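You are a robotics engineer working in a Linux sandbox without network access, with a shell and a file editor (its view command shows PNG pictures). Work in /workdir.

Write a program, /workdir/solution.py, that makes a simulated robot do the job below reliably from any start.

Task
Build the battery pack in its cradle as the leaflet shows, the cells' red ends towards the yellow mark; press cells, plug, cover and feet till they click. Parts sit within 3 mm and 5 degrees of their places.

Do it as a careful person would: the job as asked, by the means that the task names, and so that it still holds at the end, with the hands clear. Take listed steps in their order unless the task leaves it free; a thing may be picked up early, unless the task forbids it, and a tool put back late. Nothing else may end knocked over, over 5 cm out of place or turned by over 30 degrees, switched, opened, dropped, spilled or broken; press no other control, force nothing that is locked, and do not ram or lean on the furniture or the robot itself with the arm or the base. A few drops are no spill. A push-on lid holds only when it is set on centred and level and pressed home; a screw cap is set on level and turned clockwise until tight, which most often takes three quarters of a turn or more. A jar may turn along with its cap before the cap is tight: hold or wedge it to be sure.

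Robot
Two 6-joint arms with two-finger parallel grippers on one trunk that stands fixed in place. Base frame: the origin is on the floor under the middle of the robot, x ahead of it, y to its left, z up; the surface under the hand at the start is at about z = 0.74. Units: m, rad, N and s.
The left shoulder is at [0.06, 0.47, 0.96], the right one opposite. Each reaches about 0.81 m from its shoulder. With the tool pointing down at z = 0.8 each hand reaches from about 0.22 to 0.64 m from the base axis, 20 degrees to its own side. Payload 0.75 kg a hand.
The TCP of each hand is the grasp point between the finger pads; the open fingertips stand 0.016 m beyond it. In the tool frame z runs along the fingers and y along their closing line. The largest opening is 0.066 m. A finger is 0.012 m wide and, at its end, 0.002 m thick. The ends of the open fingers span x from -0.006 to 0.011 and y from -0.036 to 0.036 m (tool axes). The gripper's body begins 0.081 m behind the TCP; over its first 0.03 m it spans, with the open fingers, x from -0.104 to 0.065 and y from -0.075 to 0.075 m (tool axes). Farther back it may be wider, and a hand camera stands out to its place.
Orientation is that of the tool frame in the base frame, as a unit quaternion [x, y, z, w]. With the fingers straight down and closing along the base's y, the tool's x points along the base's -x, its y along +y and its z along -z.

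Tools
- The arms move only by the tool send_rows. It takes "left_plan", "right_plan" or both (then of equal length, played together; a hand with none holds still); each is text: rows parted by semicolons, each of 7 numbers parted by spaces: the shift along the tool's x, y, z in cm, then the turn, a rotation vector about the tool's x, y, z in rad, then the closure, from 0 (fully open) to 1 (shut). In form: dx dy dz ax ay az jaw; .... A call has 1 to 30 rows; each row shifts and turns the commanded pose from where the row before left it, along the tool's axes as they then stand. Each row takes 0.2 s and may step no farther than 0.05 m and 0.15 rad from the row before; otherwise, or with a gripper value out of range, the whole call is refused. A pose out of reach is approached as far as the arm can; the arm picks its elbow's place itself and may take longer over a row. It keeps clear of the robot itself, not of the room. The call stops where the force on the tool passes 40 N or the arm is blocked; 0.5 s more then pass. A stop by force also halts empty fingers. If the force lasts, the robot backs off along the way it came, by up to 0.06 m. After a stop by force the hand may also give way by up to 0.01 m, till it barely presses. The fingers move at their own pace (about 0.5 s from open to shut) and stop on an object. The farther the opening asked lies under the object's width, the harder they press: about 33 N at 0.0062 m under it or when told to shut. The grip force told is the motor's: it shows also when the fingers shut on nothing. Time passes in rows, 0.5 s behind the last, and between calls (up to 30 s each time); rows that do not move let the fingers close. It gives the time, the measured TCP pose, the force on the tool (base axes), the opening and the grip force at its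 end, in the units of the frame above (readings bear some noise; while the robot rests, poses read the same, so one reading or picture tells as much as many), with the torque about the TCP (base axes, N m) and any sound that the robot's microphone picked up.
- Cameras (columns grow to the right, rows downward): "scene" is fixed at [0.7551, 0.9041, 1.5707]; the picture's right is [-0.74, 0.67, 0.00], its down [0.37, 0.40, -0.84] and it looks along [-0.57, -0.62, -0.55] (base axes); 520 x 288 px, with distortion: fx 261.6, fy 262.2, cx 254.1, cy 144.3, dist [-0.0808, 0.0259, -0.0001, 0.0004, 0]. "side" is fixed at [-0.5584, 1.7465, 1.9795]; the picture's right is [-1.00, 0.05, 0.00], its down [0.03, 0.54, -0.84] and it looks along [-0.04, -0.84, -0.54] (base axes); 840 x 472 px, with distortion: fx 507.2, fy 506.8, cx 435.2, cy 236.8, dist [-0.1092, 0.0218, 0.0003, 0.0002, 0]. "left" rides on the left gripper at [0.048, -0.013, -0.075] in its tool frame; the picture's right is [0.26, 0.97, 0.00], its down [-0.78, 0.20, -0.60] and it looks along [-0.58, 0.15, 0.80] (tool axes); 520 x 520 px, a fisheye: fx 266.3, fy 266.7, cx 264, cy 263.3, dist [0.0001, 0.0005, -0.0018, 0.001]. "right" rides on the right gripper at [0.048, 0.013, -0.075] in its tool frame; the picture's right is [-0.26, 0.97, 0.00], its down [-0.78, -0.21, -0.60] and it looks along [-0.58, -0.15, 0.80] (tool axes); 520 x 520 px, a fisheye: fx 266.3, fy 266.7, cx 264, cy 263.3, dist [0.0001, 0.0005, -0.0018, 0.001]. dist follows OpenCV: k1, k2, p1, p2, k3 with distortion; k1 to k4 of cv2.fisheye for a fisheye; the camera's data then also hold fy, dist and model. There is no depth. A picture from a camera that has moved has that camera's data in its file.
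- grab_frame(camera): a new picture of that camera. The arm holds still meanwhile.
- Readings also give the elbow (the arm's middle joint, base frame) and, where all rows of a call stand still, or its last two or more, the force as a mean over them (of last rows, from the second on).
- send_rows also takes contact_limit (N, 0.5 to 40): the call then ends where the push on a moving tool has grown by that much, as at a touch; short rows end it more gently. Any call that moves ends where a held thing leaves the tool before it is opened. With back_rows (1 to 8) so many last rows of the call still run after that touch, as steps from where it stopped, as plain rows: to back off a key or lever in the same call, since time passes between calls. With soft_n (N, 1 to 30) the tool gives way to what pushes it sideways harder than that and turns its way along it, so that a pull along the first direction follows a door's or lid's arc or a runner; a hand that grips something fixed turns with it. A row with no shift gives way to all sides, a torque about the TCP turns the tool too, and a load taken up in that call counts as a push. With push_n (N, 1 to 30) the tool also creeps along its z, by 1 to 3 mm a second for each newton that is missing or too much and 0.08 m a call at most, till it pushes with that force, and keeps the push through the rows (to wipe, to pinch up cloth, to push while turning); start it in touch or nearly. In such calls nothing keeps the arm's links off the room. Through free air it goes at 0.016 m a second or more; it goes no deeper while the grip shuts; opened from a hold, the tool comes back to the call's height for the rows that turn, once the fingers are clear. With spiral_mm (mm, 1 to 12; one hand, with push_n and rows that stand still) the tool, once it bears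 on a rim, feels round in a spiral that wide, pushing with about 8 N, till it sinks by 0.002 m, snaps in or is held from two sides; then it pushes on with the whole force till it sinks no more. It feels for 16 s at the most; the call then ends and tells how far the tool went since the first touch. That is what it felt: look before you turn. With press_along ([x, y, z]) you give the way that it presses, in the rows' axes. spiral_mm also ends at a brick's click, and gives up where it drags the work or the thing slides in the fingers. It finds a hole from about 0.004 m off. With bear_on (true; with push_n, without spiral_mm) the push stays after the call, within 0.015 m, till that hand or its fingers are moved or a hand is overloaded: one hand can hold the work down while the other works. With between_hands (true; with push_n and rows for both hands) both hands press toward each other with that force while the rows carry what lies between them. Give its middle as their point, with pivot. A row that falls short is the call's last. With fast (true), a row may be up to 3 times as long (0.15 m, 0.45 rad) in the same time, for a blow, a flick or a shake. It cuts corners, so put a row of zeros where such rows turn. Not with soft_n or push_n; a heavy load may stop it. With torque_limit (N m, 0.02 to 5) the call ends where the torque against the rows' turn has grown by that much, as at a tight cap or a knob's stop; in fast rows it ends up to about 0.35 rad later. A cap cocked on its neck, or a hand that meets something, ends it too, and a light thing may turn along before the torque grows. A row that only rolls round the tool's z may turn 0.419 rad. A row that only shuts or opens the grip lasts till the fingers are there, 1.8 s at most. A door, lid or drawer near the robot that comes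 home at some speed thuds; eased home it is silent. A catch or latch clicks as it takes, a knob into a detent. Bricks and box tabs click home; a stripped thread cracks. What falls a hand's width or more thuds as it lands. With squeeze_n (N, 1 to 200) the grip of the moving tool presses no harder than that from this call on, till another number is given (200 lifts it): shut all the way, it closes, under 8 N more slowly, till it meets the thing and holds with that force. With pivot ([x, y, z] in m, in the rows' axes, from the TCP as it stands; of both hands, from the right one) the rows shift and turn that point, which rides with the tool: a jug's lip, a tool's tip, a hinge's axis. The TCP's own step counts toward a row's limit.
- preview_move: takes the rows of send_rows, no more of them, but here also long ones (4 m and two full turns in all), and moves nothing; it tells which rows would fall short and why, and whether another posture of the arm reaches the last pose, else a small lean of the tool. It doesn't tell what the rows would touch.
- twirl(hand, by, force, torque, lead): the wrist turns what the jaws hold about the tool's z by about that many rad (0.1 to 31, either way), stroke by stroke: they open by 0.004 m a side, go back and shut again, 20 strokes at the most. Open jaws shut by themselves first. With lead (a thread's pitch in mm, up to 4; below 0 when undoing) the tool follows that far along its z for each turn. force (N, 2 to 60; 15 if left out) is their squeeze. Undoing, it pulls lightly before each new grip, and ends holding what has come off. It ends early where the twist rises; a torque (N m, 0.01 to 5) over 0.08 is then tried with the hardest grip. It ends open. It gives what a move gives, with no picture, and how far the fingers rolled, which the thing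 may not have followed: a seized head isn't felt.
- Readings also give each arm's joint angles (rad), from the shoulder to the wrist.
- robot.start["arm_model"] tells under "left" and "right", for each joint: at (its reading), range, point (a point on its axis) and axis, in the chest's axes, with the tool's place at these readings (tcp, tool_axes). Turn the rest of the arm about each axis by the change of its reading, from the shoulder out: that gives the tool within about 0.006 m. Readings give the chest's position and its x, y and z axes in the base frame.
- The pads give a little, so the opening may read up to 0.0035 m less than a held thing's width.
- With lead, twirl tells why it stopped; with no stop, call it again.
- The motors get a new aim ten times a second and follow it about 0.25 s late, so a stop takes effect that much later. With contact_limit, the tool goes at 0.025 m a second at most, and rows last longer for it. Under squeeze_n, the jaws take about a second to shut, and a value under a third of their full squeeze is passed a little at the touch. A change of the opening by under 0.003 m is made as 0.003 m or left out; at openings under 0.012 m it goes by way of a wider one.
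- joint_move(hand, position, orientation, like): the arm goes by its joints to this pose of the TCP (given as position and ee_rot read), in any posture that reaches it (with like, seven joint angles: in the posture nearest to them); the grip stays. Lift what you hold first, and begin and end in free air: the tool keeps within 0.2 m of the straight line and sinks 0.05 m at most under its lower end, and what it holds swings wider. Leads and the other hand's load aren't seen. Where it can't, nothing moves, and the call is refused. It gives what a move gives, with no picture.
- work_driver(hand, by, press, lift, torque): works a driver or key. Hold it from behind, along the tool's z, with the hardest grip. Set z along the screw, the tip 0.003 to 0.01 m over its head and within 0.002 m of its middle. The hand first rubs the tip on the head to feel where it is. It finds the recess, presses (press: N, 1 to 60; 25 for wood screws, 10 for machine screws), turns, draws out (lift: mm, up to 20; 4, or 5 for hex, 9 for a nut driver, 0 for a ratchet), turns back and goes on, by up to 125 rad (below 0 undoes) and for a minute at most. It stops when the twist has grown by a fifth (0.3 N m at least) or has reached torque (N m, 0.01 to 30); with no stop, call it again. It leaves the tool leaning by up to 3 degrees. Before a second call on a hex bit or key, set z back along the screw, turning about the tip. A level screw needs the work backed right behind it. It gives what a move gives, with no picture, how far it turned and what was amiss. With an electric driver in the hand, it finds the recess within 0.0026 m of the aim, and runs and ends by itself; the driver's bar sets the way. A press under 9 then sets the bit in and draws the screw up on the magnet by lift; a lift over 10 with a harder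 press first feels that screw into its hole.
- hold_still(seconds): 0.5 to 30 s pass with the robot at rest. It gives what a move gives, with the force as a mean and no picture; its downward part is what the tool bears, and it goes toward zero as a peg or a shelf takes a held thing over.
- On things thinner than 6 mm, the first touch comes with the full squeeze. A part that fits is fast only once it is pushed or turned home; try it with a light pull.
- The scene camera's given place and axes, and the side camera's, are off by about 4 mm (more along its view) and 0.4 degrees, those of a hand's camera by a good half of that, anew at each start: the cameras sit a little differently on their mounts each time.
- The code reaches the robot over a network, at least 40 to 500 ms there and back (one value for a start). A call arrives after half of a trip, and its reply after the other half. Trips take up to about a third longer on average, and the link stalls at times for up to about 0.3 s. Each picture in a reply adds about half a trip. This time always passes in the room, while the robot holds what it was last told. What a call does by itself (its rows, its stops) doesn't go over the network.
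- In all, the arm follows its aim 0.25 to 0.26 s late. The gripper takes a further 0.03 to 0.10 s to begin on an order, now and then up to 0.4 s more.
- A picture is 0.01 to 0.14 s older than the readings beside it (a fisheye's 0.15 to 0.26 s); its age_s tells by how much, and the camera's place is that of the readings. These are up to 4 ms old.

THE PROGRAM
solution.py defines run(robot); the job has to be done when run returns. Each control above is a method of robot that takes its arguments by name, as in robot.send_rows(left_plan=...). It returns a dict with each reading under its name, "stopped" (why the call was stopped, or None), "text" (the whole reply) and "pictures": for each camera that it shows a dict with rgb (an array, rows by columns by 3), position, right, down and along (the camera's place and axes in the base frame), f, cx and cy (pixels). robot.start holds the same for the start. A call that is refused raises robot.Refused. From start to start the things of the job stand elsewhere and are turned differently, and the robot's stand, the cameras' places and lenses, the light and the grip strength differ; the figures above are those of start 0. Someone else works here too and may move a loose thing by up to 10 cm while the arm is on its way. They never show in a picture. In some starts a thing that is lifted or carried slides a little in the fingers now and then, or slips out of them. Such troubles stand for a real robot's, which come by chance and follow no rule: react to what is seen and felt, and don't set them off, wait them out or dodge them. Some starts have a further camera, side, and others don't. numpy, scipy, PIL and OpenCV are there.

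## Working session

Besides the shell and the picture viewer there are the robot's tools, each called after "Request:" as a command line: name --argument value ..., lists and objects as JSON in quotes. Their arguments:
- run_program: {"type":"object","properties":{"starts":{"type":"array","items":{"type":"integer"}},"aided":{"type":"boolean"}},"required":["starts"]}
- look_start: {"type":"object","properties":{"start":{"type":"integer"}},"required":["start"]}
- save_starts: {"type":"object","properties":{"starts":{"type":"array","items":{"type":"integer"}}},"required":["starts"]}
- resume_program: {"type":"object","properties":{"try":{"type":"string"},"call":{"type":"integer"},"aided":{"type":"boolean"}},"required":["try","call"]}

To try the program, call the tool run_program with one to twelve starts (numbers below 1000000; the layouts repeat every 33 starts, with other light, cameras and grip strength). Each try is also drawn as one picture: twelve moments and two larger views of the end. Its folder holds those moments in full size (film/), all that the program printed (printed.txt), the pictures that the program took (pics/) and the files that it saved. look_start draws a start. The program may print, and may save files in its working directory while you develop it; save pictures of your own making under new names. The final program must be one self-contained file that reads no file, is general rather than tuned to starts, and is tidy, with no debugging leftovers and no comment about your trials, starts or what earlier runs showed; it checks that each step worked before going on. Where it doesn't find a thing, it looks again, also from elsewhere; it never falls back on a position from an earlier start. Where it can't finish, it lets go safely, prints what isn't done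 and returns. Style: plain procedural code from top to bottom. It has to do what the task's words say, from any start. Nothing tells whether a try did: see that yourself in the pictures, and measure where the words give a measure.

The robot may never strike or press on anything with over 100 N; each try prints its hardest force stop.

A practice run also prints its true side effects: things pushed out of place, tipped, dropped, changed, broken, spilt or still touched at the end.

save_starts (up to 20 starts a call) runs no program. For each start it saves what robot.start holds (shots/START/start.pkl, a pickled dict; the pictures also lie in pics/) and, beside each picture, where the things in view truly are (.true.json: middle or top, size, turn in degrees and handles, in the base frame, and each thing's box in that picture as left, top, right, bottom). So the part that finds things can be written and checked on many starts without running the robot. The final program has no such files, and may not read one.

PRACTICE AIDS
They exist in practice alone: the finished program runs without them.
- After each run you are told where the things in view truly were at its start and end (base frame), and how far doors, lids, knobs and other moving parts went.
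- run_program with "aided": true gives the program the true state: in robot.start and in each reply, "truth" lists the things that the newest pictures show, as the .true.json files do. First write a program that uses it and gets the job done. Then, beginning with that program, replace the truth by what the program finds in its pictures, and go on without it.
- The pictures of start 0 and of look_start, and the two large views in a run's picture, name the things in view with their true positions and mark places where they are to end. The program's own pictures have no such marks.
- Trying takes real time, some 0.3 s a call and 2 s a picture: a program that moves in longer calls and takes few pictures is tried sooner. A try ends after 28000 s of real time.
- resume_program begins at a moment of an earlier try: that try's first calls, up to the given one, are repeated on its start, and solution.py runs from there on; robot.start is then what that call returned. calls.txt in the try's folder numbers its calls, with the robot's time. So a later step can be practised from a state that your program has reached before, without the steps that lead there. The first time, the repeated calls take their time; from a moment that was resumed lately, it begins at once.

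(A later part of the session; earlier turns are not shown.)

```bash
cd /workdir && wc -l src/*.py && cat src/f_plan.py
```

```text
   324 src/a_base.py
   281 src/b_see.py
   149 src/c_shapes.py
   174 src/d_calib.py
   347 src/e_find.py
   270 src/f_plan.py
   427 src/g_act.py
   110 src/z_run.py
  2082 total


# ---------------------------------------------------------------- planning grasps

TIP = MM * np.array([[8.7, 0, 16.8], [0, 0, 15.4]])  # the corners of a fingertip
# Points on the hand's body, on the camera's stalk, on the bracket opposite to it and on the wrist.
BODY = MM * np.array([(x, y, z) for x in (-40, -20, 0, 20, 40) for y in np.linspace(-75, 75, 9) for z in (-78, -111)]
                     + [(x, y, z) for x in (50, 66) for y in (-26, -9, 9, 26) for z in (-64, -90)]
                     + [(x, y, z) for x, z in ((-60, -88), (-82, -81), (-104, -84), (-122, -115), (-100, -150))
                        for y in (-30, -10, 10, 30)]
                     + [(x, y, z) for x in (-40, 0, 40) for y in (-40, 0, 40) for z in (-160, -200, -235)])


def finger_points(width):
    """Points on the fingers at that opening, in the tool frame."""
    fingers = []
    for back in (0, 2, 4, 7, 10, 14, 19, 25, 32, 40, 50, 60):
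        near, far, out = 8.7 + 0.1 * back, -0.29 * back, 2 + 0.78 * back
        rim = np.array([(far, 0), (far, 2 + 0.1 * back), (near - 8, out), (near, out), (near, 0), (far, 0)])
        fingers += [(*(a + (b - a) * t), 16.3 - back) for a, b in zip(rim, rim[1:]) for t in (0, 0.33, 0.67)]
    fingers = MM * np.array(fingers) + [0, width / 2, 0]
    return np.vstack([fingers, fingers * [1, -1, 1]])


def grasp(turn, pitch, along, lowest, softness=1.0):
    """The tool in a thing's frame: turned about z and leaning between its fingers by these degrees,
    its tips so many mm along the thing and their lowest corner at that height. With a small softness (m),
    it is that corner which lies there, rather than the tips' middle."""
    R = rz(turn * DEG) @ ry(pitch * DEG) @ DOWN
    tip = TIP @ R.T
    middle = np.average(tip, 0, np.exp(-tip[:, 2] / softness))
    return pose(R, np.array([along, 0, lowest]) * MM - [*middle[:2], tip[:, 2].min()])


def grasps(turns, pitches, alongs, lowest, softness=1.0):
    return np.array([grasp(turn, pitch, along, lowest, softness)
                     for turn in turns for pitch in pitches for along in alongs])


PITCHES = range(-42, 37, 6)
GRASPS = {
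    'shell': grasps((0, 180), PITCHES, range(-75, 76, 15), 1.5),
    'cover': grasps((0, 180), PITCHES, range(-75, 76, 15), 4),
    'cell': grasps((0, 180), PITCHES, (-10, -5, 0, 5, 10), -3.2),
    'board': grasps((0, 180), PITCHES, (-30, -15, 0, 15, 30), 13),
    'plug': np.array([pose(ry(a * DEG) @ rz(turn * DEG) @ DOWN) @ shift(-0.004, 0, -0.012)
                      for a in range(-180, 180, 6) for turn in (0, 180)]
                     + [pose(ry(a * DEG) @ rz(np.pi / 2)) @ G
                        for a in (0, 90, 180, 270) for G in grasps((0, 180), PITCHES, (0,), -3)]),
    'foot': grasps((0, 180, 90, 270), PITCHES, (0,), 7),
}
SIZE = {'shell': (238, 58, 18), 'cover': (220, 58, 16), 'cell': (65, 18, 18), 'board': (124, 2, 18),
        'plug': (16, 40, 20), 'foot': (24, 14, 12)}
LEEWAY = 0.011  # by how much the fingers open beyond a thing to take it


def thickness(kind, G):
    """How thick the thing is between the fingers, for a grasp G."""
    return SIZE[kind][np.abs(G[:3, 1]).argmax()] * MM


def widened(heights, size):
    return cv2.dilate(heights, cv2.getStructuringElement(cv2.MORPH_ELLIPSE, (size, size)))


def terrain(*but):
    """The height map, widened a little and a lot."""
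    heights = height_map(*but)
    return [widened(heights, size) for size in (3, 9, 25)]


def sinking(heights, poses, points):
    """For each pose, how deep the lowest of its points lies under the map."""
    moved = (points @ poses[:, :3, :3].transpose(0, 2, 1) + poses[:, None, :3, 3] - MAP[0, 0]).astype(np.float32)
    u, v = (np.clip(moved[..., i] / MM + 0.5, 0, heights.shape[1 - i] - 1).astype(int) for i in (0, 1))
    return (heights[v, u] - moved[..., 2]).max(1)


def reach_cost(hand, poses):
    """Infinite for poses out of reach; grows with the tool's lean, a flat view and towards the arm's limits."""
    wrist, room = wrist_of(hand, poses), slack(hand, poses)
    distance = np.linalg.norm(wrist, axis=1)
    heading = np.arctan2(wrist[:, 1], wrist[:, 0])
    dip = np.arctan2(-wrist[:, 2], np.hypot(wrist[:, 0], wrist[:, 1]))
    dip += np.arccos(np.clip(distance / (UPPER_ARM + FOREARM), 0, 1))
    forearm = np.stack([np.cos(heading) * np.cos(dip), np.sin(heading) * np.cos(dip), -np.sin(dip)], 1)
    local = np.einsum('nij,ni->nj', poses[:, :3, :3], forearm)
    roll = np.abs(np.arctan2(local[:, 1], -local[:, 0]))
    lean = np.arccos(np.clip(-poses[:, 2, 2], -1, 1))
    cost = 0.6 * (lean / (30 * DEG)) ** 2 + np.clip((0.016 - room) / 0.009, 0, None) ** 2
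    cost += np.clip((roll - 2.5) / 0.3, 0, None) ** 2
    cost += np.clip((np.arccos(-poses[:, 2, :3] @ MOUNT[hand][:3, 2]) - 45 * DEG) / (16 * DEG), 0, None) ** 2
    good = (room > 0.003) & (distance > 0.24) & (local[:, 2] < 0.88) & (roll < 2.8) & (lean < 50 * DEG)
    doubtful = good & (poses[:, 0, 3] < TRUNK[0] + 0.24)
    body = BODY @ poses[doubtful][:, :3:2, :3].transpose(0, 2, 1) + poses[doubtful][:, None, :3:2, 3]
    good[doubtful] = ~(body < TRUNK).all(2).any(1)
    return np.where(good, cost, np.inf)


def touch_cost(maps, poses, width):
    """Grows with how near the gripper, at that opening, comes to anything."""
    fingers = finger_points(min(width, WIDEST))
    deep = lambda heights, points, margin, most: np.clip((sinking(heights, poses, points) + margin) / MM, 0, most)
    return (0.8 * deep(maps[0], fingers, 0, 15) + 0.15 * deep(maps[1], fingers, 0, 15)
            + 0.4 * deep(maps[1], BODY, 0.004, 30) + 0.08 * deep(maps[2], BODY, 0.015, 30))


def variants(kind, X, rolls, either_way):
    """The poses that stand for the same place."""
    if kind == 'cell':
        return [X @ pose(rx(roll * DEG)) for roll in rolls]
    return [X, X @ pose(rz(np.pi))] if either_way and kind in ('cover', 'board', 'foot') else [X]


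def stand_costs(hand, kind, places, maps, leeway):
    """For each grasp, the least cost of holding the thing at one of the places, and which place that is."""
    G = GRASPS[kind]
    poses = (np.array(places)[:, None] @ G).reshape(-1, 4, 4)
    cost = reach_cost(hand, poses)
    widths = np.tile([thickness(kind, g) for g in G], len(places)) if maps else []
    for width in np.unique(widths):
        chosen = np.isfinite(cost) & (widths == width)
        if chosen.any():
            cost[chosen] += touch_cost(maps, poses[chosen], width + leeway)
    cost = cost.reshape(len(places), -1)
    return cost.min(0), cost.argmin(0)


PICK_ROLLS = (0, -12, 12, -24, 24, -32, 32, -38, 38, -44, 44)
SEAT_ROLLS = (0, -7, 7, -14, 14, -21, 21)


def pick_costs(kind, X, maps):
    """For each hand: the cost of each grasp on a thing at X, and the thing's pose that goes with it."""
    tips = (GRASPS[kind] @ [*TIP.mean(0), 1])[:, 0]
    off_centre = (tips / {'cell': 0.022, 'shell': 0.036 / np.sqrt(1 + len(known('cell', True)))}.get(kind, 0.045)) ** 2
    picks, places = {}, np.array(variants(kind, X, PICK_ROLLS, False))
    if kind == 'cell':  # the bench stops the lower finger early; the upper one rolls the cell towards it
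        places = np.array([shift(*X[:3, 1] * -0.006 * np.sin(roll * DEG)) @ V for roll, V in zip(PICK_ROLLS, places)])
    if kind == 'shell' and X[2, 3] > TABLE + 0.003:  # no bench keeps the fingertips from reaching under it
        places = shift(z=0.002) @ places
    for hand in HANDS:
        cost, which = stand_costs(hand, kind, places, maps, LEEWAY)
        picks[hand] = cost + off_centre, places[which]
    for hand, failed in S['failed']:
        alike = np.abs(picks[hand][1] @ GRASPS[kind] - failed) @ [0.02, 0.02, 0.02, 1] < 0.015
        picks[hand][0][alike.all(1)] += 3
    return picks


def put_costs(kind, places, maps, weight=1.0):
    costs = {hand: stand_costs(hand, kind, places, maps, 0.003) for hand in HANDS}
    return {hand: (weight * cost, np.array(places)[which]) for hand, (cost, which) in costs.items()}


def best_move(kind, picks, puts):
    """The cheapest way to take a thing from one place to the other with one grasp."""
    hand = min(HANDS, key=lambda hand: (picks[hand][0] + puts[hand][0]).min())
    total = picks[hand][0] + puts[hand][0]
    i = total.argmin()
    return {'cost': total[i], 'hand': hand, 'grasp': GRASPS[kind][i], 'from': picks[hand][1][i], 'to': puts[hand][1][i]}


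def resting(kind, X, x, y, yaw):
    """The pose of a thing that lies like X, at that spot on the bench."""
    R = rz(yaw - yaw_of(X @ pose(rz(np.pi / 2)))) @ X[:3, :3] if kind == 'plug' else rz(yaw)
    low = 0.009 if kind == 'cell' else -(corners(SOLIDS[kind][0]) @ R.T)[:, 2].min()
    return pose(R, (x, y, TABLE + low))


def free_places(kind, heights):
    """Some hundred places on the bare bench with room for the thing and the fingers: (x, y, yaw, room) each."""
    room = cv2.distanceTransform(np.uint8(S['bare'] & (heights < MM)), cv2.DIST_L2, 3) * MM
    length, width = np.array(SIZE[kind][1::-1] if kind == 'plug' else SIZE[kind][:2]) * MM
    spots = MAP[::15, ::15].reshape(-1, 3)
    spots = spots[(np.hypot(spots[:, 0] - 0.06, np.abs(spots[:, 1]) - 0.47) < 0.66) & (room[::15, ::15].ravel() > 0.03)]
    places = []
    for yaw in np.arange(0, 360, 15) * DEG:
        spine = np.linspace(-1, 1, 9)[:, None] * (length - width) / 2 * rz(yaw + np.pi / 2 * (kind == 'plug'))[:2, 0]
        least = sample(room, (spots[:, None, :2] + spine - MAP[0, 0, :2]) / MM).min(1) - width / 2
        places += [(x, y, yaw, margin) for (x, y, _), margin in zip(spots, least)
                   if margin > (0.012 if width > 0.05 else 0.022)]
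    return np.random.default_rng(len(S['failed'])).permutation(places)[:700]


def plug_turns(kind, X):
    """The turns about its length that bring a plug one quarter nearer to standing."""
    angle = np.arctan2(X[2, 0], X[2, 2])
    if kind != 'plug' or abs(angle) < 45 * DEG:
        return []
    return [np.sign(angle) * np.pi / 2] if abs(angle) < 135 * DEG else [np.pi / 2, -np.pi / 2]


def onward_cost(kind, rest, seat_puts, maps):
    """What it costs to bring a thing on from the bench."""
    picks = pick_costs(kind, rest, maps)
    costs = [picks[hand][0][(rest @ pose(ry(turn)) @ GRASPS[kind])[:, 2, 2] < -np.cos(56 * DEG)].min()
             for turn in plug_turns(kind, rest) for hand in HANDS]
    return min(costs) + 10 if costs else best_move(kind, picks, seat_puts)['cost']


def plan_detour(thing, picks, seat_puts, maps, turn):
    """The cheapest move to a spot on the bench, from where the thing goes on; a plug is turned on the way."""
    kind, X = thing['kind'], thing['pose'] @ pose(ry(turn))

    def judge(rest, room, maps):
        places = variants(kind, rest, (0, -12, 12, -24, 24), False)
        if turn:  # set down on its edge, a plug falls the last bit by itself
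            places = [resting(kind, rest @ pose(ry(-0.2 * turn)), *rest[:2, 3], yaw_of(rest @ pose(rz(np.pi / 2))))]
        first = best_move(kind, picks, put_costs(kind, places, maps))
        then = min(onward_cost(kind, rest, seat_puts, maps), 40) if np.isfinite(first['cost']) else 0
        way = np.linalg.norm(rest[:2, 3] - X[:2, 3]) + 0.5 * np.linalg.norm(rest[:2, 3] - S['cradle'][:2, 3])
        return dict(first, cost=first['cost'] + then + 2 * way + 0.03 / room, rest=rest, room=room, spot=True)

    rough = [judge(resting(kind, X, x, y, yaw), room, None) for x, y, yaw, room in free_places(kind, maps[0])]
    fine = [judge(plan['rest'], plan['room'], maps) for plan in sorted(rough, key=lambda plan: plan['cost'])[:25]]
    return min(fine, key=lambda plan: plan['cost'], default={'cost': np.inf})


def plan_seating(things, seats, park=False):
    """The best next move that brings one of the things towards one of the seats, or off the cradle."""
    kind = things[0]['kind']
    maps = terrain(*filter(in_the_way, things))
    weight = 2.5 if kind == 'shell' else 1.5
    puts = [put_costs(kind, variants(kind, seat, SEAT_ROLLS, True), maps, weight) for seat in seats]
    plans, starts = [], []
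    for thing in things:
        picks = pick_costs(kind, thing['pose'], terrain(thing))
        starts.append((min(picks[hand][0].min() for hand in HANDS), thing, picks))
        if not park:
            plans += [dict(best_move(kind, picks, put), thing=thing, seat=i, spot=False) for i, put in enumerate(puts)]
    ease = [min(put[hand][0].min() for hand in HANDS) for put in puts]
    best = min(plans, key=lambda plan: plan['cost'] - ease[plan['seat']],
               default={'cost': np.inf, 'seat': 0, 'spot': False})
    if best['cost'] - ease[best['seat']] > 5:
        _, thing, picks = min(starts, key=lambda start: start[0])
        for turn in plug_turns(kind, thing['pose']) + [0.0]:
            if turn or best['cost'] > 12 or not best['spot']:
                detour = plan_detour(thing, picks, puts[best['seat']], terrain(thing), turn)
                if detour['cost'] + 2 < best['cost']:
                    best = dict(detour, thing=thing, seat=best['seat'])
    return best


def cheapest(options, maps, width):
    """Of the poses for each hand, the hand and pose that cost least, with that cost."""
    best = (np.inf, None, None)
    for hand, poses in options.items():
        if len(poses):
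            cost = reach_cost(hand, np.array(poses)) + touch_cost(maps, np.array(poses), width)
            best = min(best, (cost.min(), hand, poses[cost.argmin()]), key=lambda option: option[0])
    return best


# ---------------------------------------------------------------- the seats, in the shell's frame

FAR_ROW = [shift(x, 0.0145, 0.0127) for x in (-0.07, 0, 0.07)]
NEAR_ROW = [shift(x, -0.0145, 0.0127) for x in (-0.07, 0, 0.07)]
BOARD_SEAT = shift(z=0.003)
PLUG_SEAT = shift(0.1195, 0, 0.0135)
COVER_SEAT = shift(z=0.008)
FOOT_SEATS = [COVER_SEAT @ shift(x, 0, 0.0162) for x in (-0.078, 0.078)]
SHELL_SEAT = shift(-0.009)  # in the cradle's frame


def in_the_way(thing):
    """Whether a loose thing lies where the shell has to go."""
    spine = np.linspace(-1, 1, 9)[:, None] * [SOLIDS[thing['kind']][0][1] * MM, 0, 0]
    line = apply(inv(S['cradle']) @ thing['pose'], spine)
    return (np.abs(line[:, :2]) < (0.135, 0.05)).all(1).any()
```

```bash
cd /workdir && cat src/z_run.py && cat runs/039_start178/notes.txt | head -120
```

```text
# ---------------------------------------------------------------- the job

def begin(robot):
    S.clear()
    S.update(robot=robot, reading=dict(robot.start), things=[], former=[], sightings={}, marks={}, goal={}, failed=[])
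    S.update(clicks=0, slipped=False, doubt=False)
    for key in ('offsets', 'mount'):
        S[key] = {hand: np.zeros(6) for hand in HANDS}
    S['aim'] = {hand: read_pose(hand) for hand in HANDS}
    S['band'] = {hand: BAND.copy() for hand in HANDS}
    S['jaw'] = {hand: WIDEST for hand in HANDS}
    for hand in HANDS:
        anchor(hand)


def get_ready():
    """Calibrates the arms and finds the things; tells whether the cradle was found."""
    pictures = overview()
    if not find_cradle(pictures):
        return False
    S['things'] = [{'kind': 'cradle', 'pose': S['cradle'], 'placed': True}]
    survey(pictures)
    return True


def too_far(cell):
    return min(np.linalg.norm((cell['pose'][:3, 3] - shoulder(hand))[:2]) for hand in HANDS) > 0.69


def behind_pack(foot):
    x, y, _ = apply(inv(S['cradle']), foot['pose'][:3, 3])
    return abs(x) < 0.14 and -0.045 < y < 0.07


def clear_cradle():
    """Parks the cells that lie on the cradle, and the cells and feet that the pack would put out of reach."""
    for _ in range(12):
        cells, feet = known('cell', False), known('foot', False)
        cells = list(filter(in_the_way, cells)) or list(filter(too_far, cells))
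        things, seat = (cells, FAR_ROW[1]) if cells else (list(filter(behind_pack, feet)), FOOT_SEATS[0])
        if not things:
            return
        plan = plan_seating(things, [S['cradle'] @ SHELL_SEAT @ seat], park=True)
        if np.isfinite(plan['cost']) and take(plan):
            set_down(plan)


def bring(kind, seats):
    """Makes one move that brings a thing of that kind towards one of the seats; tells whether it found one."""
    if not known(kind, False) or kind == 'plug' and not inspect(known(kind)[0]):
        return False
    loose = known(kind, False)
    first = [thing for thing in loose if in_the_way(thing)] or loose
    plan = plan_seating(first, [seat_frame(kind) @ seat for seat in seats])
    if np.isfinite(plan['cost']) and take(plan):
        if plan['spot']:
            set_down(plan)
        else:
            put_in(plan, seats[plan['seat']])
    return np.isfinite(plan['cost'])


def install(kind, seats):
    """Fills all the seats with things of that kind; tells whether that has worked."""
    searches = 0
    for _ in range(2 * len(seats) + 11):
        if kind != 'shell' and not install('shell', [SHELL_SEAT]):
            return False
        free = [seat for seat in seats if not any(thing['seat'] is seat for thing in known(kind, True))]
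        if not free:
            return True
        if missing(kind) and (searches < 3 or not known(kind, False)):
            searches += 1
            search_closely(kind)
        if not any(fill_from_near(kind, seat) for seat in free) and not bring(kind, free):
            look_around()
    return False


STEPS = (('the shell', 'shell', [SHELL_SEAT]),
         ('the far row of cells', 'cell', FAR_ROW),
         ('the near row of cells', 'cell', NEAR_ROW),
         ('the board', 'board', [BOARD_SEAT]),
         ('the plug', 'plug', [PLUG_SEAT]),
         ('the cover', 'cover', [COVER_SEAT]),
         ('the feet', 'foot', FOOT_SEATS))


def build_pack():
    """Takes the leaflet's steps in their order; gives what is left undone."""
    clear_cradle()
    for step, (_, kind, seats) in enumerate(STEPS):
        if not install(kind, seats):
            return [name for name, _, _ in STEPS[step:]]
    look_around()
    return [] if install('shell', [SHELL_SEAT]) else ['the pack does not lie flat in its cradle']


def run(robot):
    begin(robot)
    if not get_ready():
        print('Nothing is done: the cradle was not found.')
        return
    undone = build_pack()
    for hand in HANDS:
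        go_to_rest(hand)
    if undone:
        print('Not done:', ', '.join(undone) + '.')
[80|11] SURVEY 1116112
[80|11] PLAN cell right spot cost 1.9 lean 12 6 from [ 494.4 -137.1  755.1] to [ 375. -255.  749.]
[99|12]  track True [-0.3 -0.3  0.   0.  -1.2 -0.1] 85 1.00
[101|12]  settle [0.4 1.1 1.8] [-0.  -0.5  0. ]
[101|13]  track True [ 0.1 -0.1  0.2 -0.  -0.9 -0.2] 85 1.00
[103|13]  settle [ 0.4 -0.3 -0.3] [0.1 0.1 0.1]
[105|13]  settle [ 0.1 -0.5  0.1] [ 0.2 -0.   0.1]
[108|14]  grip True [-0.3  0.1 -0.3 -0.  -0.2 -0.1] [(41, 0.77), (42, 0.79)] w 17.0
[108|14] TAKE True [ 5.9 -0.1 -3.7 -2.9 -0.1 -3.2]
[114|15]  grip True [ 0.1  0.1 -0.4 -0.  -0.2 -0.3] [(50, 0.96), (51, 0.98)] w 17.0
[122|15]  jaw 40.0 40.0
[125|16]  track True [-0.3 -1.9  0.8  0.  -0.6  0.2] 85 1.00
[125|16] PLAN cell right spot cost 1.9 lean 12 0 from [ 559.6 -139.9  754.9] to [ 630. -420.  749.]
[133|17]  track True [ 1.1 -0.1 -0.6 -0.   1.1 -0.2] 83 1.00
[135|17]  settle [ 0.2  0.4 -1.5] [-0.1  0.1  0.1]
[135|18]  track True [ 0.1 -0.2  0.4 -0.   0.8 -0.3] 82 0.96
[137|18]  settle [0.3 0.4 0.3] [ 0.2 -0.  -0.2]
[138|18]  settle [-1.7 -0.2  0.7] [ 0.2 -0.1 -0.2]
[142|19]  grip True [ 0.5 -0.5  0.8 -0.   0.6 -0.2] [(46, 0.88), (46, 0.88)] w 17.0
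[142|19] TAKE True [-5.8  0.4 -4.4  2.9  0.5 -3. ]
[153|20]  grip True [-0.  -0.   0.3  0.   0.7 -0.2] [(45, 0.87), (46, 0.88)] w 17.0
[160|20]  jaw 40.0 40.0
[163|21]  track True [-1.3 -0.2  0.5  0.   1.4  0.2] 79 0.93
[163|21] PLAN cell right spot cost 3.6 lean 18 18 from [561.  -44.  755.9] to [ 465. -225.  749.]
[176|22]  track True [ 0.6 -0.5 -0.   0.  -1.4  0.3] 83 0.98
[178|22]  settle [-0.7  0.3 -1.7] [-0.1  0.1 -0. ]
[178|23]  track True [-0.   0.2  0.4  0.  -0.2 -0.1] 83 0.98
[181|23]  settle [-0.  -0.2 -0.1] [0.1 0.1 0.2]
[182|23]  settle [ 0.4 -1.  -0.7] [-0.1 -0.  -0.3]
[186|24]  grip True [-2.1  0.1 -0.4  0.   0.6  0.5] [(34, 0.77), (43, 0.98)] w 17.0
[186|24] TAKE True [16.3 -0.3 -4.   8.4 -0.2 -0.1]
[190|25]  grip True [ 0.1  0.2  0.1 -0.   0.2 -0.4] [(43, 1.0), (43, 1.0)] w 17.0
[197|25]  jaw 40.0 40.0
[200|26]  track True [ 1.3  0.2  0.4  0.  -0.9  0.2] 83 0.98
[200|26] PLAN cell none
[200|26] PLAN cell none
[200|26] PLAN cell none
[200|26] PLAN cell none
[200|26] PLAN cell none
[200|26] PLAN cell none
[200|26] PLAN cell none
[200|26] PLAN cell none
[200|26] PLAN cell none
[200|26] PLAN shell left spot cost 9.5 lean 18 18 from [519.4 189.8 742.2] to [420. 165. 740.]
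[227|27]  track True [-1.3  2.4 -0.6  0.7 -0.1  0.1] 250 0.98
[229|27]  settle [-0.7  1.1 -0.6] [-0.  -0.   0.1]
[229|28]  track True [-0.6  0.   0.1  0.3  0.   0. ] 226 1.00
[232|28]  settle [ 0.2 -0.2 -0.6] [0.  0.1 0.5]
[234|28]  settle [1.3 0.6 1.3] [ 0.1 -0.2 -0.2]
[238|28]   STOP stopped in row 5 (left hand): the held thing left the tool; the commanded pose is now the measured one
[241|28]  jaw 80.0 66.0
[266|36] SURVEY 1116112
[283|36] TAKE False 
[283|36] PLAN shell left spot cost 10.2 lean 12 11 from [518.6 190.4 742. ] to [420. 165. 740.]
[290|37]  track True [-1.4  2.6  0.2  0.5 -0.2  0.1] 206 0.99
[292|37]  settle [-0.4 -0.6 -0.2] [ 0.1 -0.1 -0.1]
[292|38]  track True [-0.6  0.2 -0.3  0.4  0.   0. ] 195 0.99
[294|38]  settle [-0.6 -0.9 -0.6] [0.1 0.2 0.3]
[297|38]  settle [ 0.8 -0.9  1.2] [-0.2 -0.   0. ]
[300|39]  grip True [ 0.4  0.6 -0.2  0.5  0.2 -0. ] [(198, 0.98), (198, 0.98)] w 57.3
[300|39] TAKE True [24.2 -0.5  3.  33.  -0.5  2.5]
[304|39]   STOP stopped in row 7 (left hand): the held thing left the tool; the commanded pose is now the measured one
[306|39]  jaw 80.0 66.0
[329|47] SURVEY 1116112
[343|47] PLAN shell left spot cost 9.0 lean 6 6 from [483.3 179.5 741.6] to [420. 165. 740.]
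[351|48]  track True [-0.2  2.7  0.1  1.  -0.2 -0. ] 280 0.99
[353|48]  settle [ 0.6 -1.   0.9] [-0.1  0.  -0.1]
[353|49]  track True [-0.3 -0.2  0.1  0.3 -0.   0. ] 247 0.98
[356|49]  settle [-0.4  1.  -2.2] [ 0.1 -0.1 -0. ]
[358|49]  settle [0.5 1.1 0.7] [ 0.3 -0.2 -0.1]
[362|50]  grip True [-0.6  0.6  0.   0.2  0.   0.2] [(188, 0.95), (188, 0.95)] w 57.3
[362|50] TAKE True [-4.9 -0.5  2.4  3.9 -0.6  2.8]
[366|51]  grip True [-0.   0.  -0.   0.1 -0.  -0. ] [(184, 0.93), (184, 0.93)] w 57.3
[373|51]  jaw 80.0 66.0
[376|52]  track True [-2.7  1.9  1.4  0.2  0.   0.1] 258 0.99
[376|52] PLAN shell right seat0 cost 6.7 lean 30 29 from [423.3 164.7 741.4] to [541.2 -44.8 745.6]
[395|53]  track True [ 0.1 -3.6 -0.1 -0.2 -0.2 -0.1] 253 0.96
[397|53]  settle [-0.3  1.6  2.8] [0.4 0.4 0.2]
[397|54]  track True [-0.  -0.1  0.1 -0.2 -0.   0. ] 227 1.00
[399|54]  settle [-1.2  0.6 -0. ] [ 0.2  0.4 -0. ]
[401|54]  settle [-1.   1.4  0.9] [-0.1  0.2 -0.1]
[404|55]  grip True [-2.2  0.6  0.3  0.2  0.4 -0.6] [(174, 1.0), (173, 1.0)] w 57.3
[404|55] TAKE True [71.8  0.2  6.1 80.   0.2  2.9]
[417|56]  grip True [ 0.5 -0.3 -6.8 -0.1 -4.7  0.2] [(64, 0.37), (192, 0.99)] w 57.3
[417|56]  station [-0.  -0.2 -0.  -0.  -0.   0.1] play [0. 0. 0.] [(32, 1.0)]
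[420|56]  settle [-0.6  0.3 -1. ] [-0.2  0.   0. ]
[420|57]  grip True [ 0.1 -0.   0.3  0.   0.2  0. ] [(190, 0.99), (190, 0.99)] w 57.3
[420|57]  station [ 0.2 -0.2 -0.  -0.  -0.   0.1] play [0. 0. 0.] [(70, 1.0)]
[422|57]  settle [ 0.4 -0.  -2. ] [-0.1 -0.2 -0.2]
[426|57]   push 3 [0.5 0.5 0.1] 6.1
[427|57]   push 8 [0.3 1.  0.1] 13.1
[427|57] LOWER True clicks 0
[430|57]  jaw 80.0 66.0
[456|65] SURVEY 1116112
[470|65] PUT shell True
[470|65] PLAN cell right seat1 cost 0.5 lean 11 18 from [ 630.9 -419.5  747.5] to [555.7 -44.9 758.3]
[477|66]  track True [-0.2 -0.8  1.5  0.   0.5  0.3] 85 1.00
[479|66]  settle [ 0.  0. -0.] [-0.3  0.1  0. ]
[479|67]  track True [-0.   0.2  0.5 -0.   1.3 -0.2] 85 1.00
[482|67]  settle [-0.3 -0.5 -0.4] [0.1 0.3 0.1]
[484|67]  settle [ 0.1 -0.3 -0.1] [ 0.2 -0.  -0.1]
[487|68]  grip True [-1.  -0.1 -0.  -0.   0.3 -0.9] [(56, 0.97), (56, 0.97)] w 17.0
[487|68] TAKE True [ 1.7  0.2 -4.  10.5  0.3 -4.4]
[496|69]  grip True [-0.1 -0.   0.2 -0.  -0.   0.1] [(55, 0.95), (56, 0.97)] w 17.0
[496|69]  station [ 0.4 -0.7  0.  -0.   0.1  0.1] play [ 0.2 -0.5  0. ] [(90, 1.0), (143, 0.95)]
[498|69]  settle [-0.   1.2  0.6] [0.4 0.1 0.2]
[498|70]  grip True [ 0.   0.1  0.2 -0.   0.2 -0. ] [(56, 0.97), (56, 0.97)] w 17.0
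[498|70]  station [ 0.1 -0.5  0.3  0.   0.   0. ] play [0.1 0.  0. ] [(81, 1.0), (126, 0.98)]
[505|70]  settle [-1.5 -0.5 -1.6] [-0.1  0.1  0. ]
[508|70]   push 3 [-0.7  0.9  6.9] 7.6
[510|70]   SAID heard: snap
[510|70]   push 8 [-0.2  0.5  1.8] 8.7
[510|70] LOWER True clicks 1
[512|70]  jaw 28.0 27.9
[516|71]  station [ 0.2 -0.3  0.3  0.   0.1 -0. ] play [ 0.  0. -0.] [(167, 1.0), (253, 0.96)]
[516|71] PUT cell True
[516|71] PLAN cell right seat1 cost 0.2 lean 5 9 from [ 376.  -257.1  749.7] to [ 554.6 -115.2  758.3]
[521|72]  track True [-1.3 -0.1  0.2 -0.   0.5 -0.2] 85 1.00
[523|72]  settle [-0.1 -0.7  0.2] [0.1 0.  0.1]
[523|73]  track True [-0.1  0.1  0.3  0.   0.9 -0. ] 85 1.00
```

```bash
cd /workdir && cat src/a_base.py
```

```text
"""Builds the battery pack: shell, six cells, board, plug, cover and two feet, in the leaflet's order.

The arms calibrate themselves on the cradle. Every part is then found in the hand cameras, measured
again in the fingers, brought over its seat, pressed home and checked in a last picture.
Poses are 4 x 4 matrices; lengths are in metres unless a name or comment says otherwise.
"""
import cv2
import numpy as np
from scipy.spatial.transform import Rotation

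HANDS = ('left', 'right')
SIDE = {'left': 1, 'right': -1}
OTHER = {'left': 'right', 'right': 'left'}
MM = 0.001
DEG = np.pi / 180
TABLE = 0.74
WIDEST = 0.066

S = {}  # everything that the program knows; filled by run()


# ---------------------------------------------------------------- poses

def rx(a):
    return np.array([[1, 0, 0], [0, np.cos(a), -np.sin(a)], [0, np.sin(a), np.cos(a)]])


def ry(a):
    return np.array([[np.cos(a), 0, np.sin(a)], [0, 1, 0], [-np.sin(a), 0, np.cos(a)]])


def rz(a):
    return np.array([[np.cos(a), -np.sin(a), 0], [np.sin(a), np.cos(a), 0], [0, 0, 1]])


def rot(vector):
    return cv2.Rodrigues(np.array(vector, float))[0]


def rotvec(R):
    return Rotation.from_matrix(R).as_rotvec()


def pose(R=np.eye(3), p=(0, 0, 0)):
    M = np.eye(4)
    M[:3, :3], M[:3, 3] = R, p
    return M


def shift(x=0.0, y=0.0, z=0.0):
    return pose(p=(x, y, z))


def inv(M):
    return pose(M[:3, :3].T, -M[:3, :3].T @ M[:3, 3])


def apply(M, points):
    return np.asarray(points, float) @ M[:3, :3].T + M[:3, 3]


def twist(x):
    return pose(rot(x[3:]), x[:3])


def untwist(M):
    return np.r_[M[:3, 3], rotvec(M[:3, :3])]


def yaw_of(M):
    return np.arctan2(M[1, 0], M[0, 0])


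def wrap(a):
    return (a + np.pi) % (2 * np.pi) - np.pi


def unit(v):
    return v / (np.linalg.norm(v, axis=-1, keepdims=True) + 1e-12)


def orthonormal(R):
    u, _, v = np.linalg.svd(R)
    return u @ v


def lying(x, y, z, yaw):
    return pose(rz(yaw), (x, y, z))


# ---------------------------------------------------------------- the arms

DOWN = np.diag([-1.0, 1.0, -1.0])
FLANGE = ry(-np.pi / 2) @ DOWN
UPPER_ARM, ELBOW_BEND, FOREARM, HAND_LENGTH = 0.30585, 0.19595, 0.3, 0.1998
REACH = 0.602  # shoulder to wrist, with the elbow still a little bent
SHOULDER_STOP = 1.22
# Friction holds a joint while its aim leads it by something between these two angles.
BAND = np.array([[-2.7, -46, -12, -2.7, -6, -3], [2.7, -5, 2.5, 2.7, 1, 3]]) * 1e-3
SAG = np.array([-0.08, -0.035])  # how these change for the shoulder, per m that the wrist is farther out than 0.5 m
STIFFNESS = np.array([80.0, 210.0, 260.0, 60.0, 80.0, 30.0])  # N m per rad


def shoulder(hand):
    return np.array([0.06, 0.47 * SIDE[hand], 0.96])


def forward(hand, q):
    """Tool pose and Jacobian at the six joint angles q."""
    base = shoulder(hand)
    A = rz(q[0])
    elbow = base + (A @ ry(q[1] + ELBOW_BEND))[:, 2] * UPPER_ARM
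    B = A @ ry(q[1] + q[2] - np.pi / 2)
    wrist = elbow + B[:, 0] * FOREARM
    C = B @ rx(q[3])
    D = C @ ry(q[4])
    R = D @ rx(q[5]) @ FLANGE
    p = wrist + R[:, 2] * HAND_LENGTH
    axes = np.array([A[:, 2], A[:, 1], A[:, 1], B[:, 0], C[:, 1], D[:, 0]])
    arms = p - np.array([base, base, elbow, wrist, wrist, wrist])
    return pose(R, p), np.hstack([np.cross(axes, arms), axes]).T


def wrist_of(hand, poses):
    return poses[..., :3, 3] - poses[..., :3, 2] * HAND_LENGTH - shoulder(hand)


def joints(hand, M):
    """Joint angles for a tool pose, with the elbow up."""
    w = wrist_of(hand, M)
    bend = np.arccos(np.clip((w @ w - UPPER_ARM ** 2 - FOREARM ** 2) / (2 * UPPER_ARM * FOREARM), -1, 1))
    lean = np.arctan2(np.hypot(w[0], w[1]), w[2])
    lean -= np.arctan2(FOREARM * np.sin(bend), UPPER_ARM + FOREARM * np.cos(bend))
    q = [np.arctan2(w[1], w[0]), lean - ELBOW_BEND, bend + ELBOW_BEND]
    W = (rz(q[0]) @ ry(q[1] + q[2] - np.pi / 2)).T @ M[:3, :3] @ FLANGE.T
    return np.array(q + [np.arctan2(W[1, 0], -W[2, 0]), np.arccos(np.clip(W[0, 0], -1, 1)),
                         np.arctan2(W[0, 1], W[0, 2])])


def read_pose(hand):
    reading = S['reading']
    return pose(Rotation.from_quat(reading[hand + '_ee_rot']).as_matrix(), reading[hand + '_position'])


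def true_pose(hand, as_read):
    return forward(hand, joints(hand, as_read) + S['offsets'][hand])[0]


def tool(hand):
    """Where the tool truly is."""
    return true_pose(hand, read_pose(hand))


def opening(hand):
    return S['reading'][hand + '_gripper_width']


def slack(hand, poses):
    """How much farther out the wrist could go before the arm is stretched or the shoulder nears its stop."""
    x, y, z = np.moveaxis(wrist_of(hand, poses), -1, 0)
    lean = SHOULDER_STOP - 0.02 + ELBOW_BEND + S['offsets'][hand][1]
    drop = np.clip(UPPER_ARM * np.cos(lean) - z, 0, FOREARM)
    return np.minimum(np.sqrt(np.maximum(REACH ** 2 - z ** 2, 0.01)),
                      UPPER_ARM * np.sin(lean) + np.sqrt(FOREARM ** 2 - drop ** 2)) - np.hypot(x, y)


def in_reach(hand, M):
    q = joints(hand, M)
    return slack(hand, M) > 0.017 and abs(q[3]) < 1.3 and 0.3 < q[4] < 2.1 and abs(q[5]) < 2.88 and q[2] < 2.6


def pulled_in(hand, M, margin=0.002):
    """The pose, drawn towards the shoulder as far as is needed to leave that much slack."""
    return shift(*unit(wrist_of(hand, M)[:2]) * min(slack(hand, M) - margin, 0)) @ M


def read_joints(hand):
    return joints(hand, read_pose(hand))


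def call(control, **arguments):
    """Calls one of the robot's controls, keeps its readings and counts the clicks. A refusal counts as a stop."""
    try:
        reply = control(**arguments)
    except S['robot'].Refused as reason:
        return {'stopped': f'refused: {reason}'}
    S['reading'].update(reply)
    heard = ' '.join(line for line in reply.get('text', '').split('\n') if line.startswith('heard'))
    S['clicks'] += heard.count('snap') + heard.count('click') - heard.count('pop')  # a pop is a catch that has let go
    return reply


def send(paths, **options):
    """Plays the aims in paths (hand: list of poses); returns the last reply."""
    steps = {}
    for hand, path in paths.items():
        steps[hand] = []
        for aim in path:
            step = untwist(inv(S['aim'][hand]) @ aim)
            count = int(max(np.linalg.norm(step[:3]) / 0.049, np.linalg.norm(step[3:]) / 0.147)) + 1
            parts = [twist(step * i / count) for i in range(count + 1)]
            steps[hand] += [untwist(inv(a) @ b) for a, b in zip(parts, parts[1:])]
            S['aim'][hand] = aim
    count = max(len(rows) for rows in steps.values())
    for first in range(0, count, 30):
        plans = {}
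        for hand, rows in steps.items():
            rows = (rows + [np.zeros(6)] * (count - len(rows)))[first:first + 30]
            plans[hand + '_plan'] = '; '.join(
                ' '.join('%.5f' % v for v in [*row[:3] * 100, *row[3:], 1 - S['jaw'][hand] / WIDEST]) for row in rows)
        reply = call(S['robot'].send_rows, **plans, **options)
        if reply['stopped']:
            S['slipped'] |= 'left the tool' in reply['stopped']
            S['aim'].update({hand: read_pose(hand) for hand in paths})
            break
    return reply


def route(hand, start, end, pace):
    """Poses from start to end along a line, turning the way that the wrist's roll allows."""
    turn = joints(hand, end) - joints(hand, start)
    spin = Rotation.from_matrix(end[:3, :3] @ start[:3, :3].T).as_quat()
    spin = turn[0] - turn[5] + wrap(2 * np.arctan2(spin[2], spin[3]) - turn[0] + turn[5])
    tilt = rotvec(start[:3, :3].T @ rz(-spin) @ end[:3, :3])
    line = end[:3, 3] - start[:3, 3]
    count = int(max(np.linalg.norm(line) / pace, (abs(spin) + np.linalg.norm(tilt)) / 0.13)) + 1
    margin = np.clip(min(slack(hand, start), slack(hand, end)), -0.001, 0.006)
    return [pulled_in(hand, pose(rz(spin * t) @ start[:3, :3] @ rot(tilt * t), start[:3, 3] + line * t), margin)
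            for t in np.arange(1, count + 1) / count]


def band_at(hand, q):
    band = S['band'][hand].copy()
    band[:, 1] += SAG * (UPPER_ARM * np.sin(q[1] + ELBOW_BEND) + FOREARM * np.sin(q[1] + q[2]) - 0.5)
    return band


def aim_for(hand, q, lead):
    """The aim under which the joints come to rest at q; lead is 1 for a rising joint, -1 for a falling one."""
    low, high = band_at(hand, q)
    q = q + (low + high) / 2 + lead * (high - low) / 2
    q[1], q[2] = min(q[1], SHOULDER_STOP - 0.008), max(q[2], ELBOW_BEND + 0.1)
    return forward(hand, q)[0]


def aims(hand, targets, pace):
    """The aims that bring the tool through the true poses in targets, with friction allowed for."""
    now, here = read_joints(hand), tool(hand)
    low, high = band_at(hand, now)
    lead = np.clip((2 * (joints(hand, S['aim'][hand]) - now) - low - high) / (high - low), -1, 1)
    path = []
    for target in targets:
        for M in route(hand, here, target, pace):
            goal = joints(hand, M) - S['offsets'][hand]
            before, lead = lead, np.clip(lead + (goal - now) / 0.0015, -1, 1)
            if abs(lead[1] - before[1]) > 0.7:
                path.append(aim_for(hand, now, lead))
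            path.append(aim_for(hand, goal, lead))
            now, here = goal, M
    S['goal'][hand] = now, lead
    return path + path[-1:]


def learn_friction(hand):
    """Shifts the friction band by part of what the last move in free air has missed."""
    goal, lead = S['goal'][hand]
    miss = np.clip(goal - read_joints(hand), -0.015, 0.015)
    band = S['band'][hand] + 0.45 * miss
    band[:, 1] += 0.35 * miss[1] * lead[1] * np.array([-1, 1])
    S['band'][hand] = np.clip(band, BAND - 0.03, BAND + 0.03)
    S['band'][hand][0, 1] = min(S['band'][hand][0, 1], S['band'][hand][1, 1] - 0.02)


def move(hand, *targets, pace=0.035, free=True):
    """Moves the tool through the poses; tells whether it was not stopped. Free means that it should touch nothing."""
    if send({hand: aims(hand, targets, pace)})['stopped']:
        return False
    if free and np.linalg.norm((forward(hand, S['goal'][hand][0])[0] - read_pose(hand))[:3, 3]) > 0.022:
        anchor(hand)
        return not send({hand: aims(hand, targets[-1:], pace)})['stopped']
    if free:
        learn_friction(hand)
    return True


def move_both(targets):
    if not send({hand: aims(hand, targets[hand], 0.035) for hand in HANDS})['stopped']:
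        for hand in HANDS:
            learn_friction(hand)


def push(hand, force, rows=4, sink=0.0):
    """Bears on what lies under the tool with a force (base axes), rising over some rows."""
    q = read_joints(hand)
    J = forward(hand, q + S['offsets'][hand])[1]
    way = np.linalg.solve(J, np.r_[unit(np.array(force, float)), 0, 0, 0])
    load = J[:3].T @ force / STIFFNESS + way * sink
    path = [aim_for(hand, q + load * i / rows, np.tanh(way * 2)) for i in range(1, rows + 1)]
    return send({hand: path + path[-1:]})


def feel_round(hand):
    """Bears down and feels round in a spiral, till what the tool holds sinks in."""
    down = S['aim'][hand][:3, :3].T @ [0, 0, -1]
    send({hand: [S['aim'][hand]] * 2}, push_n=10, spiral_mm=3, press_along=down.tolist())
    anchor(hand)


def relax(hand):
    """Takes the load off the joints without moving them."""
    return send({hand: [aim_for(hand, read_joints(hand), np.zeros(6))]})


def set_jaw(hand, width, **options):
    S['jaw'][hand] = float(np.clip(width, 0, WIDEST))
    return send({hand: [S['aim'][hand]] * 2}, **options)


def anchor(hand):
    """Gives the arm a known aim that holds it where it stands; an arm that falls short or seeks drops its aim."""
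    M = aim_for(hand, read_joints(hand), np.zeros(6))
    reply = call(S['robot'].joint_move, hand=hand, position=M[:3, 3].tolist(),
                 orientation=Rotation.from_matrix(M[:3, :3]).as_quat().tolist())
    S['aim'][hand] = read_pose(hand) if reply['stopped'] else M
```

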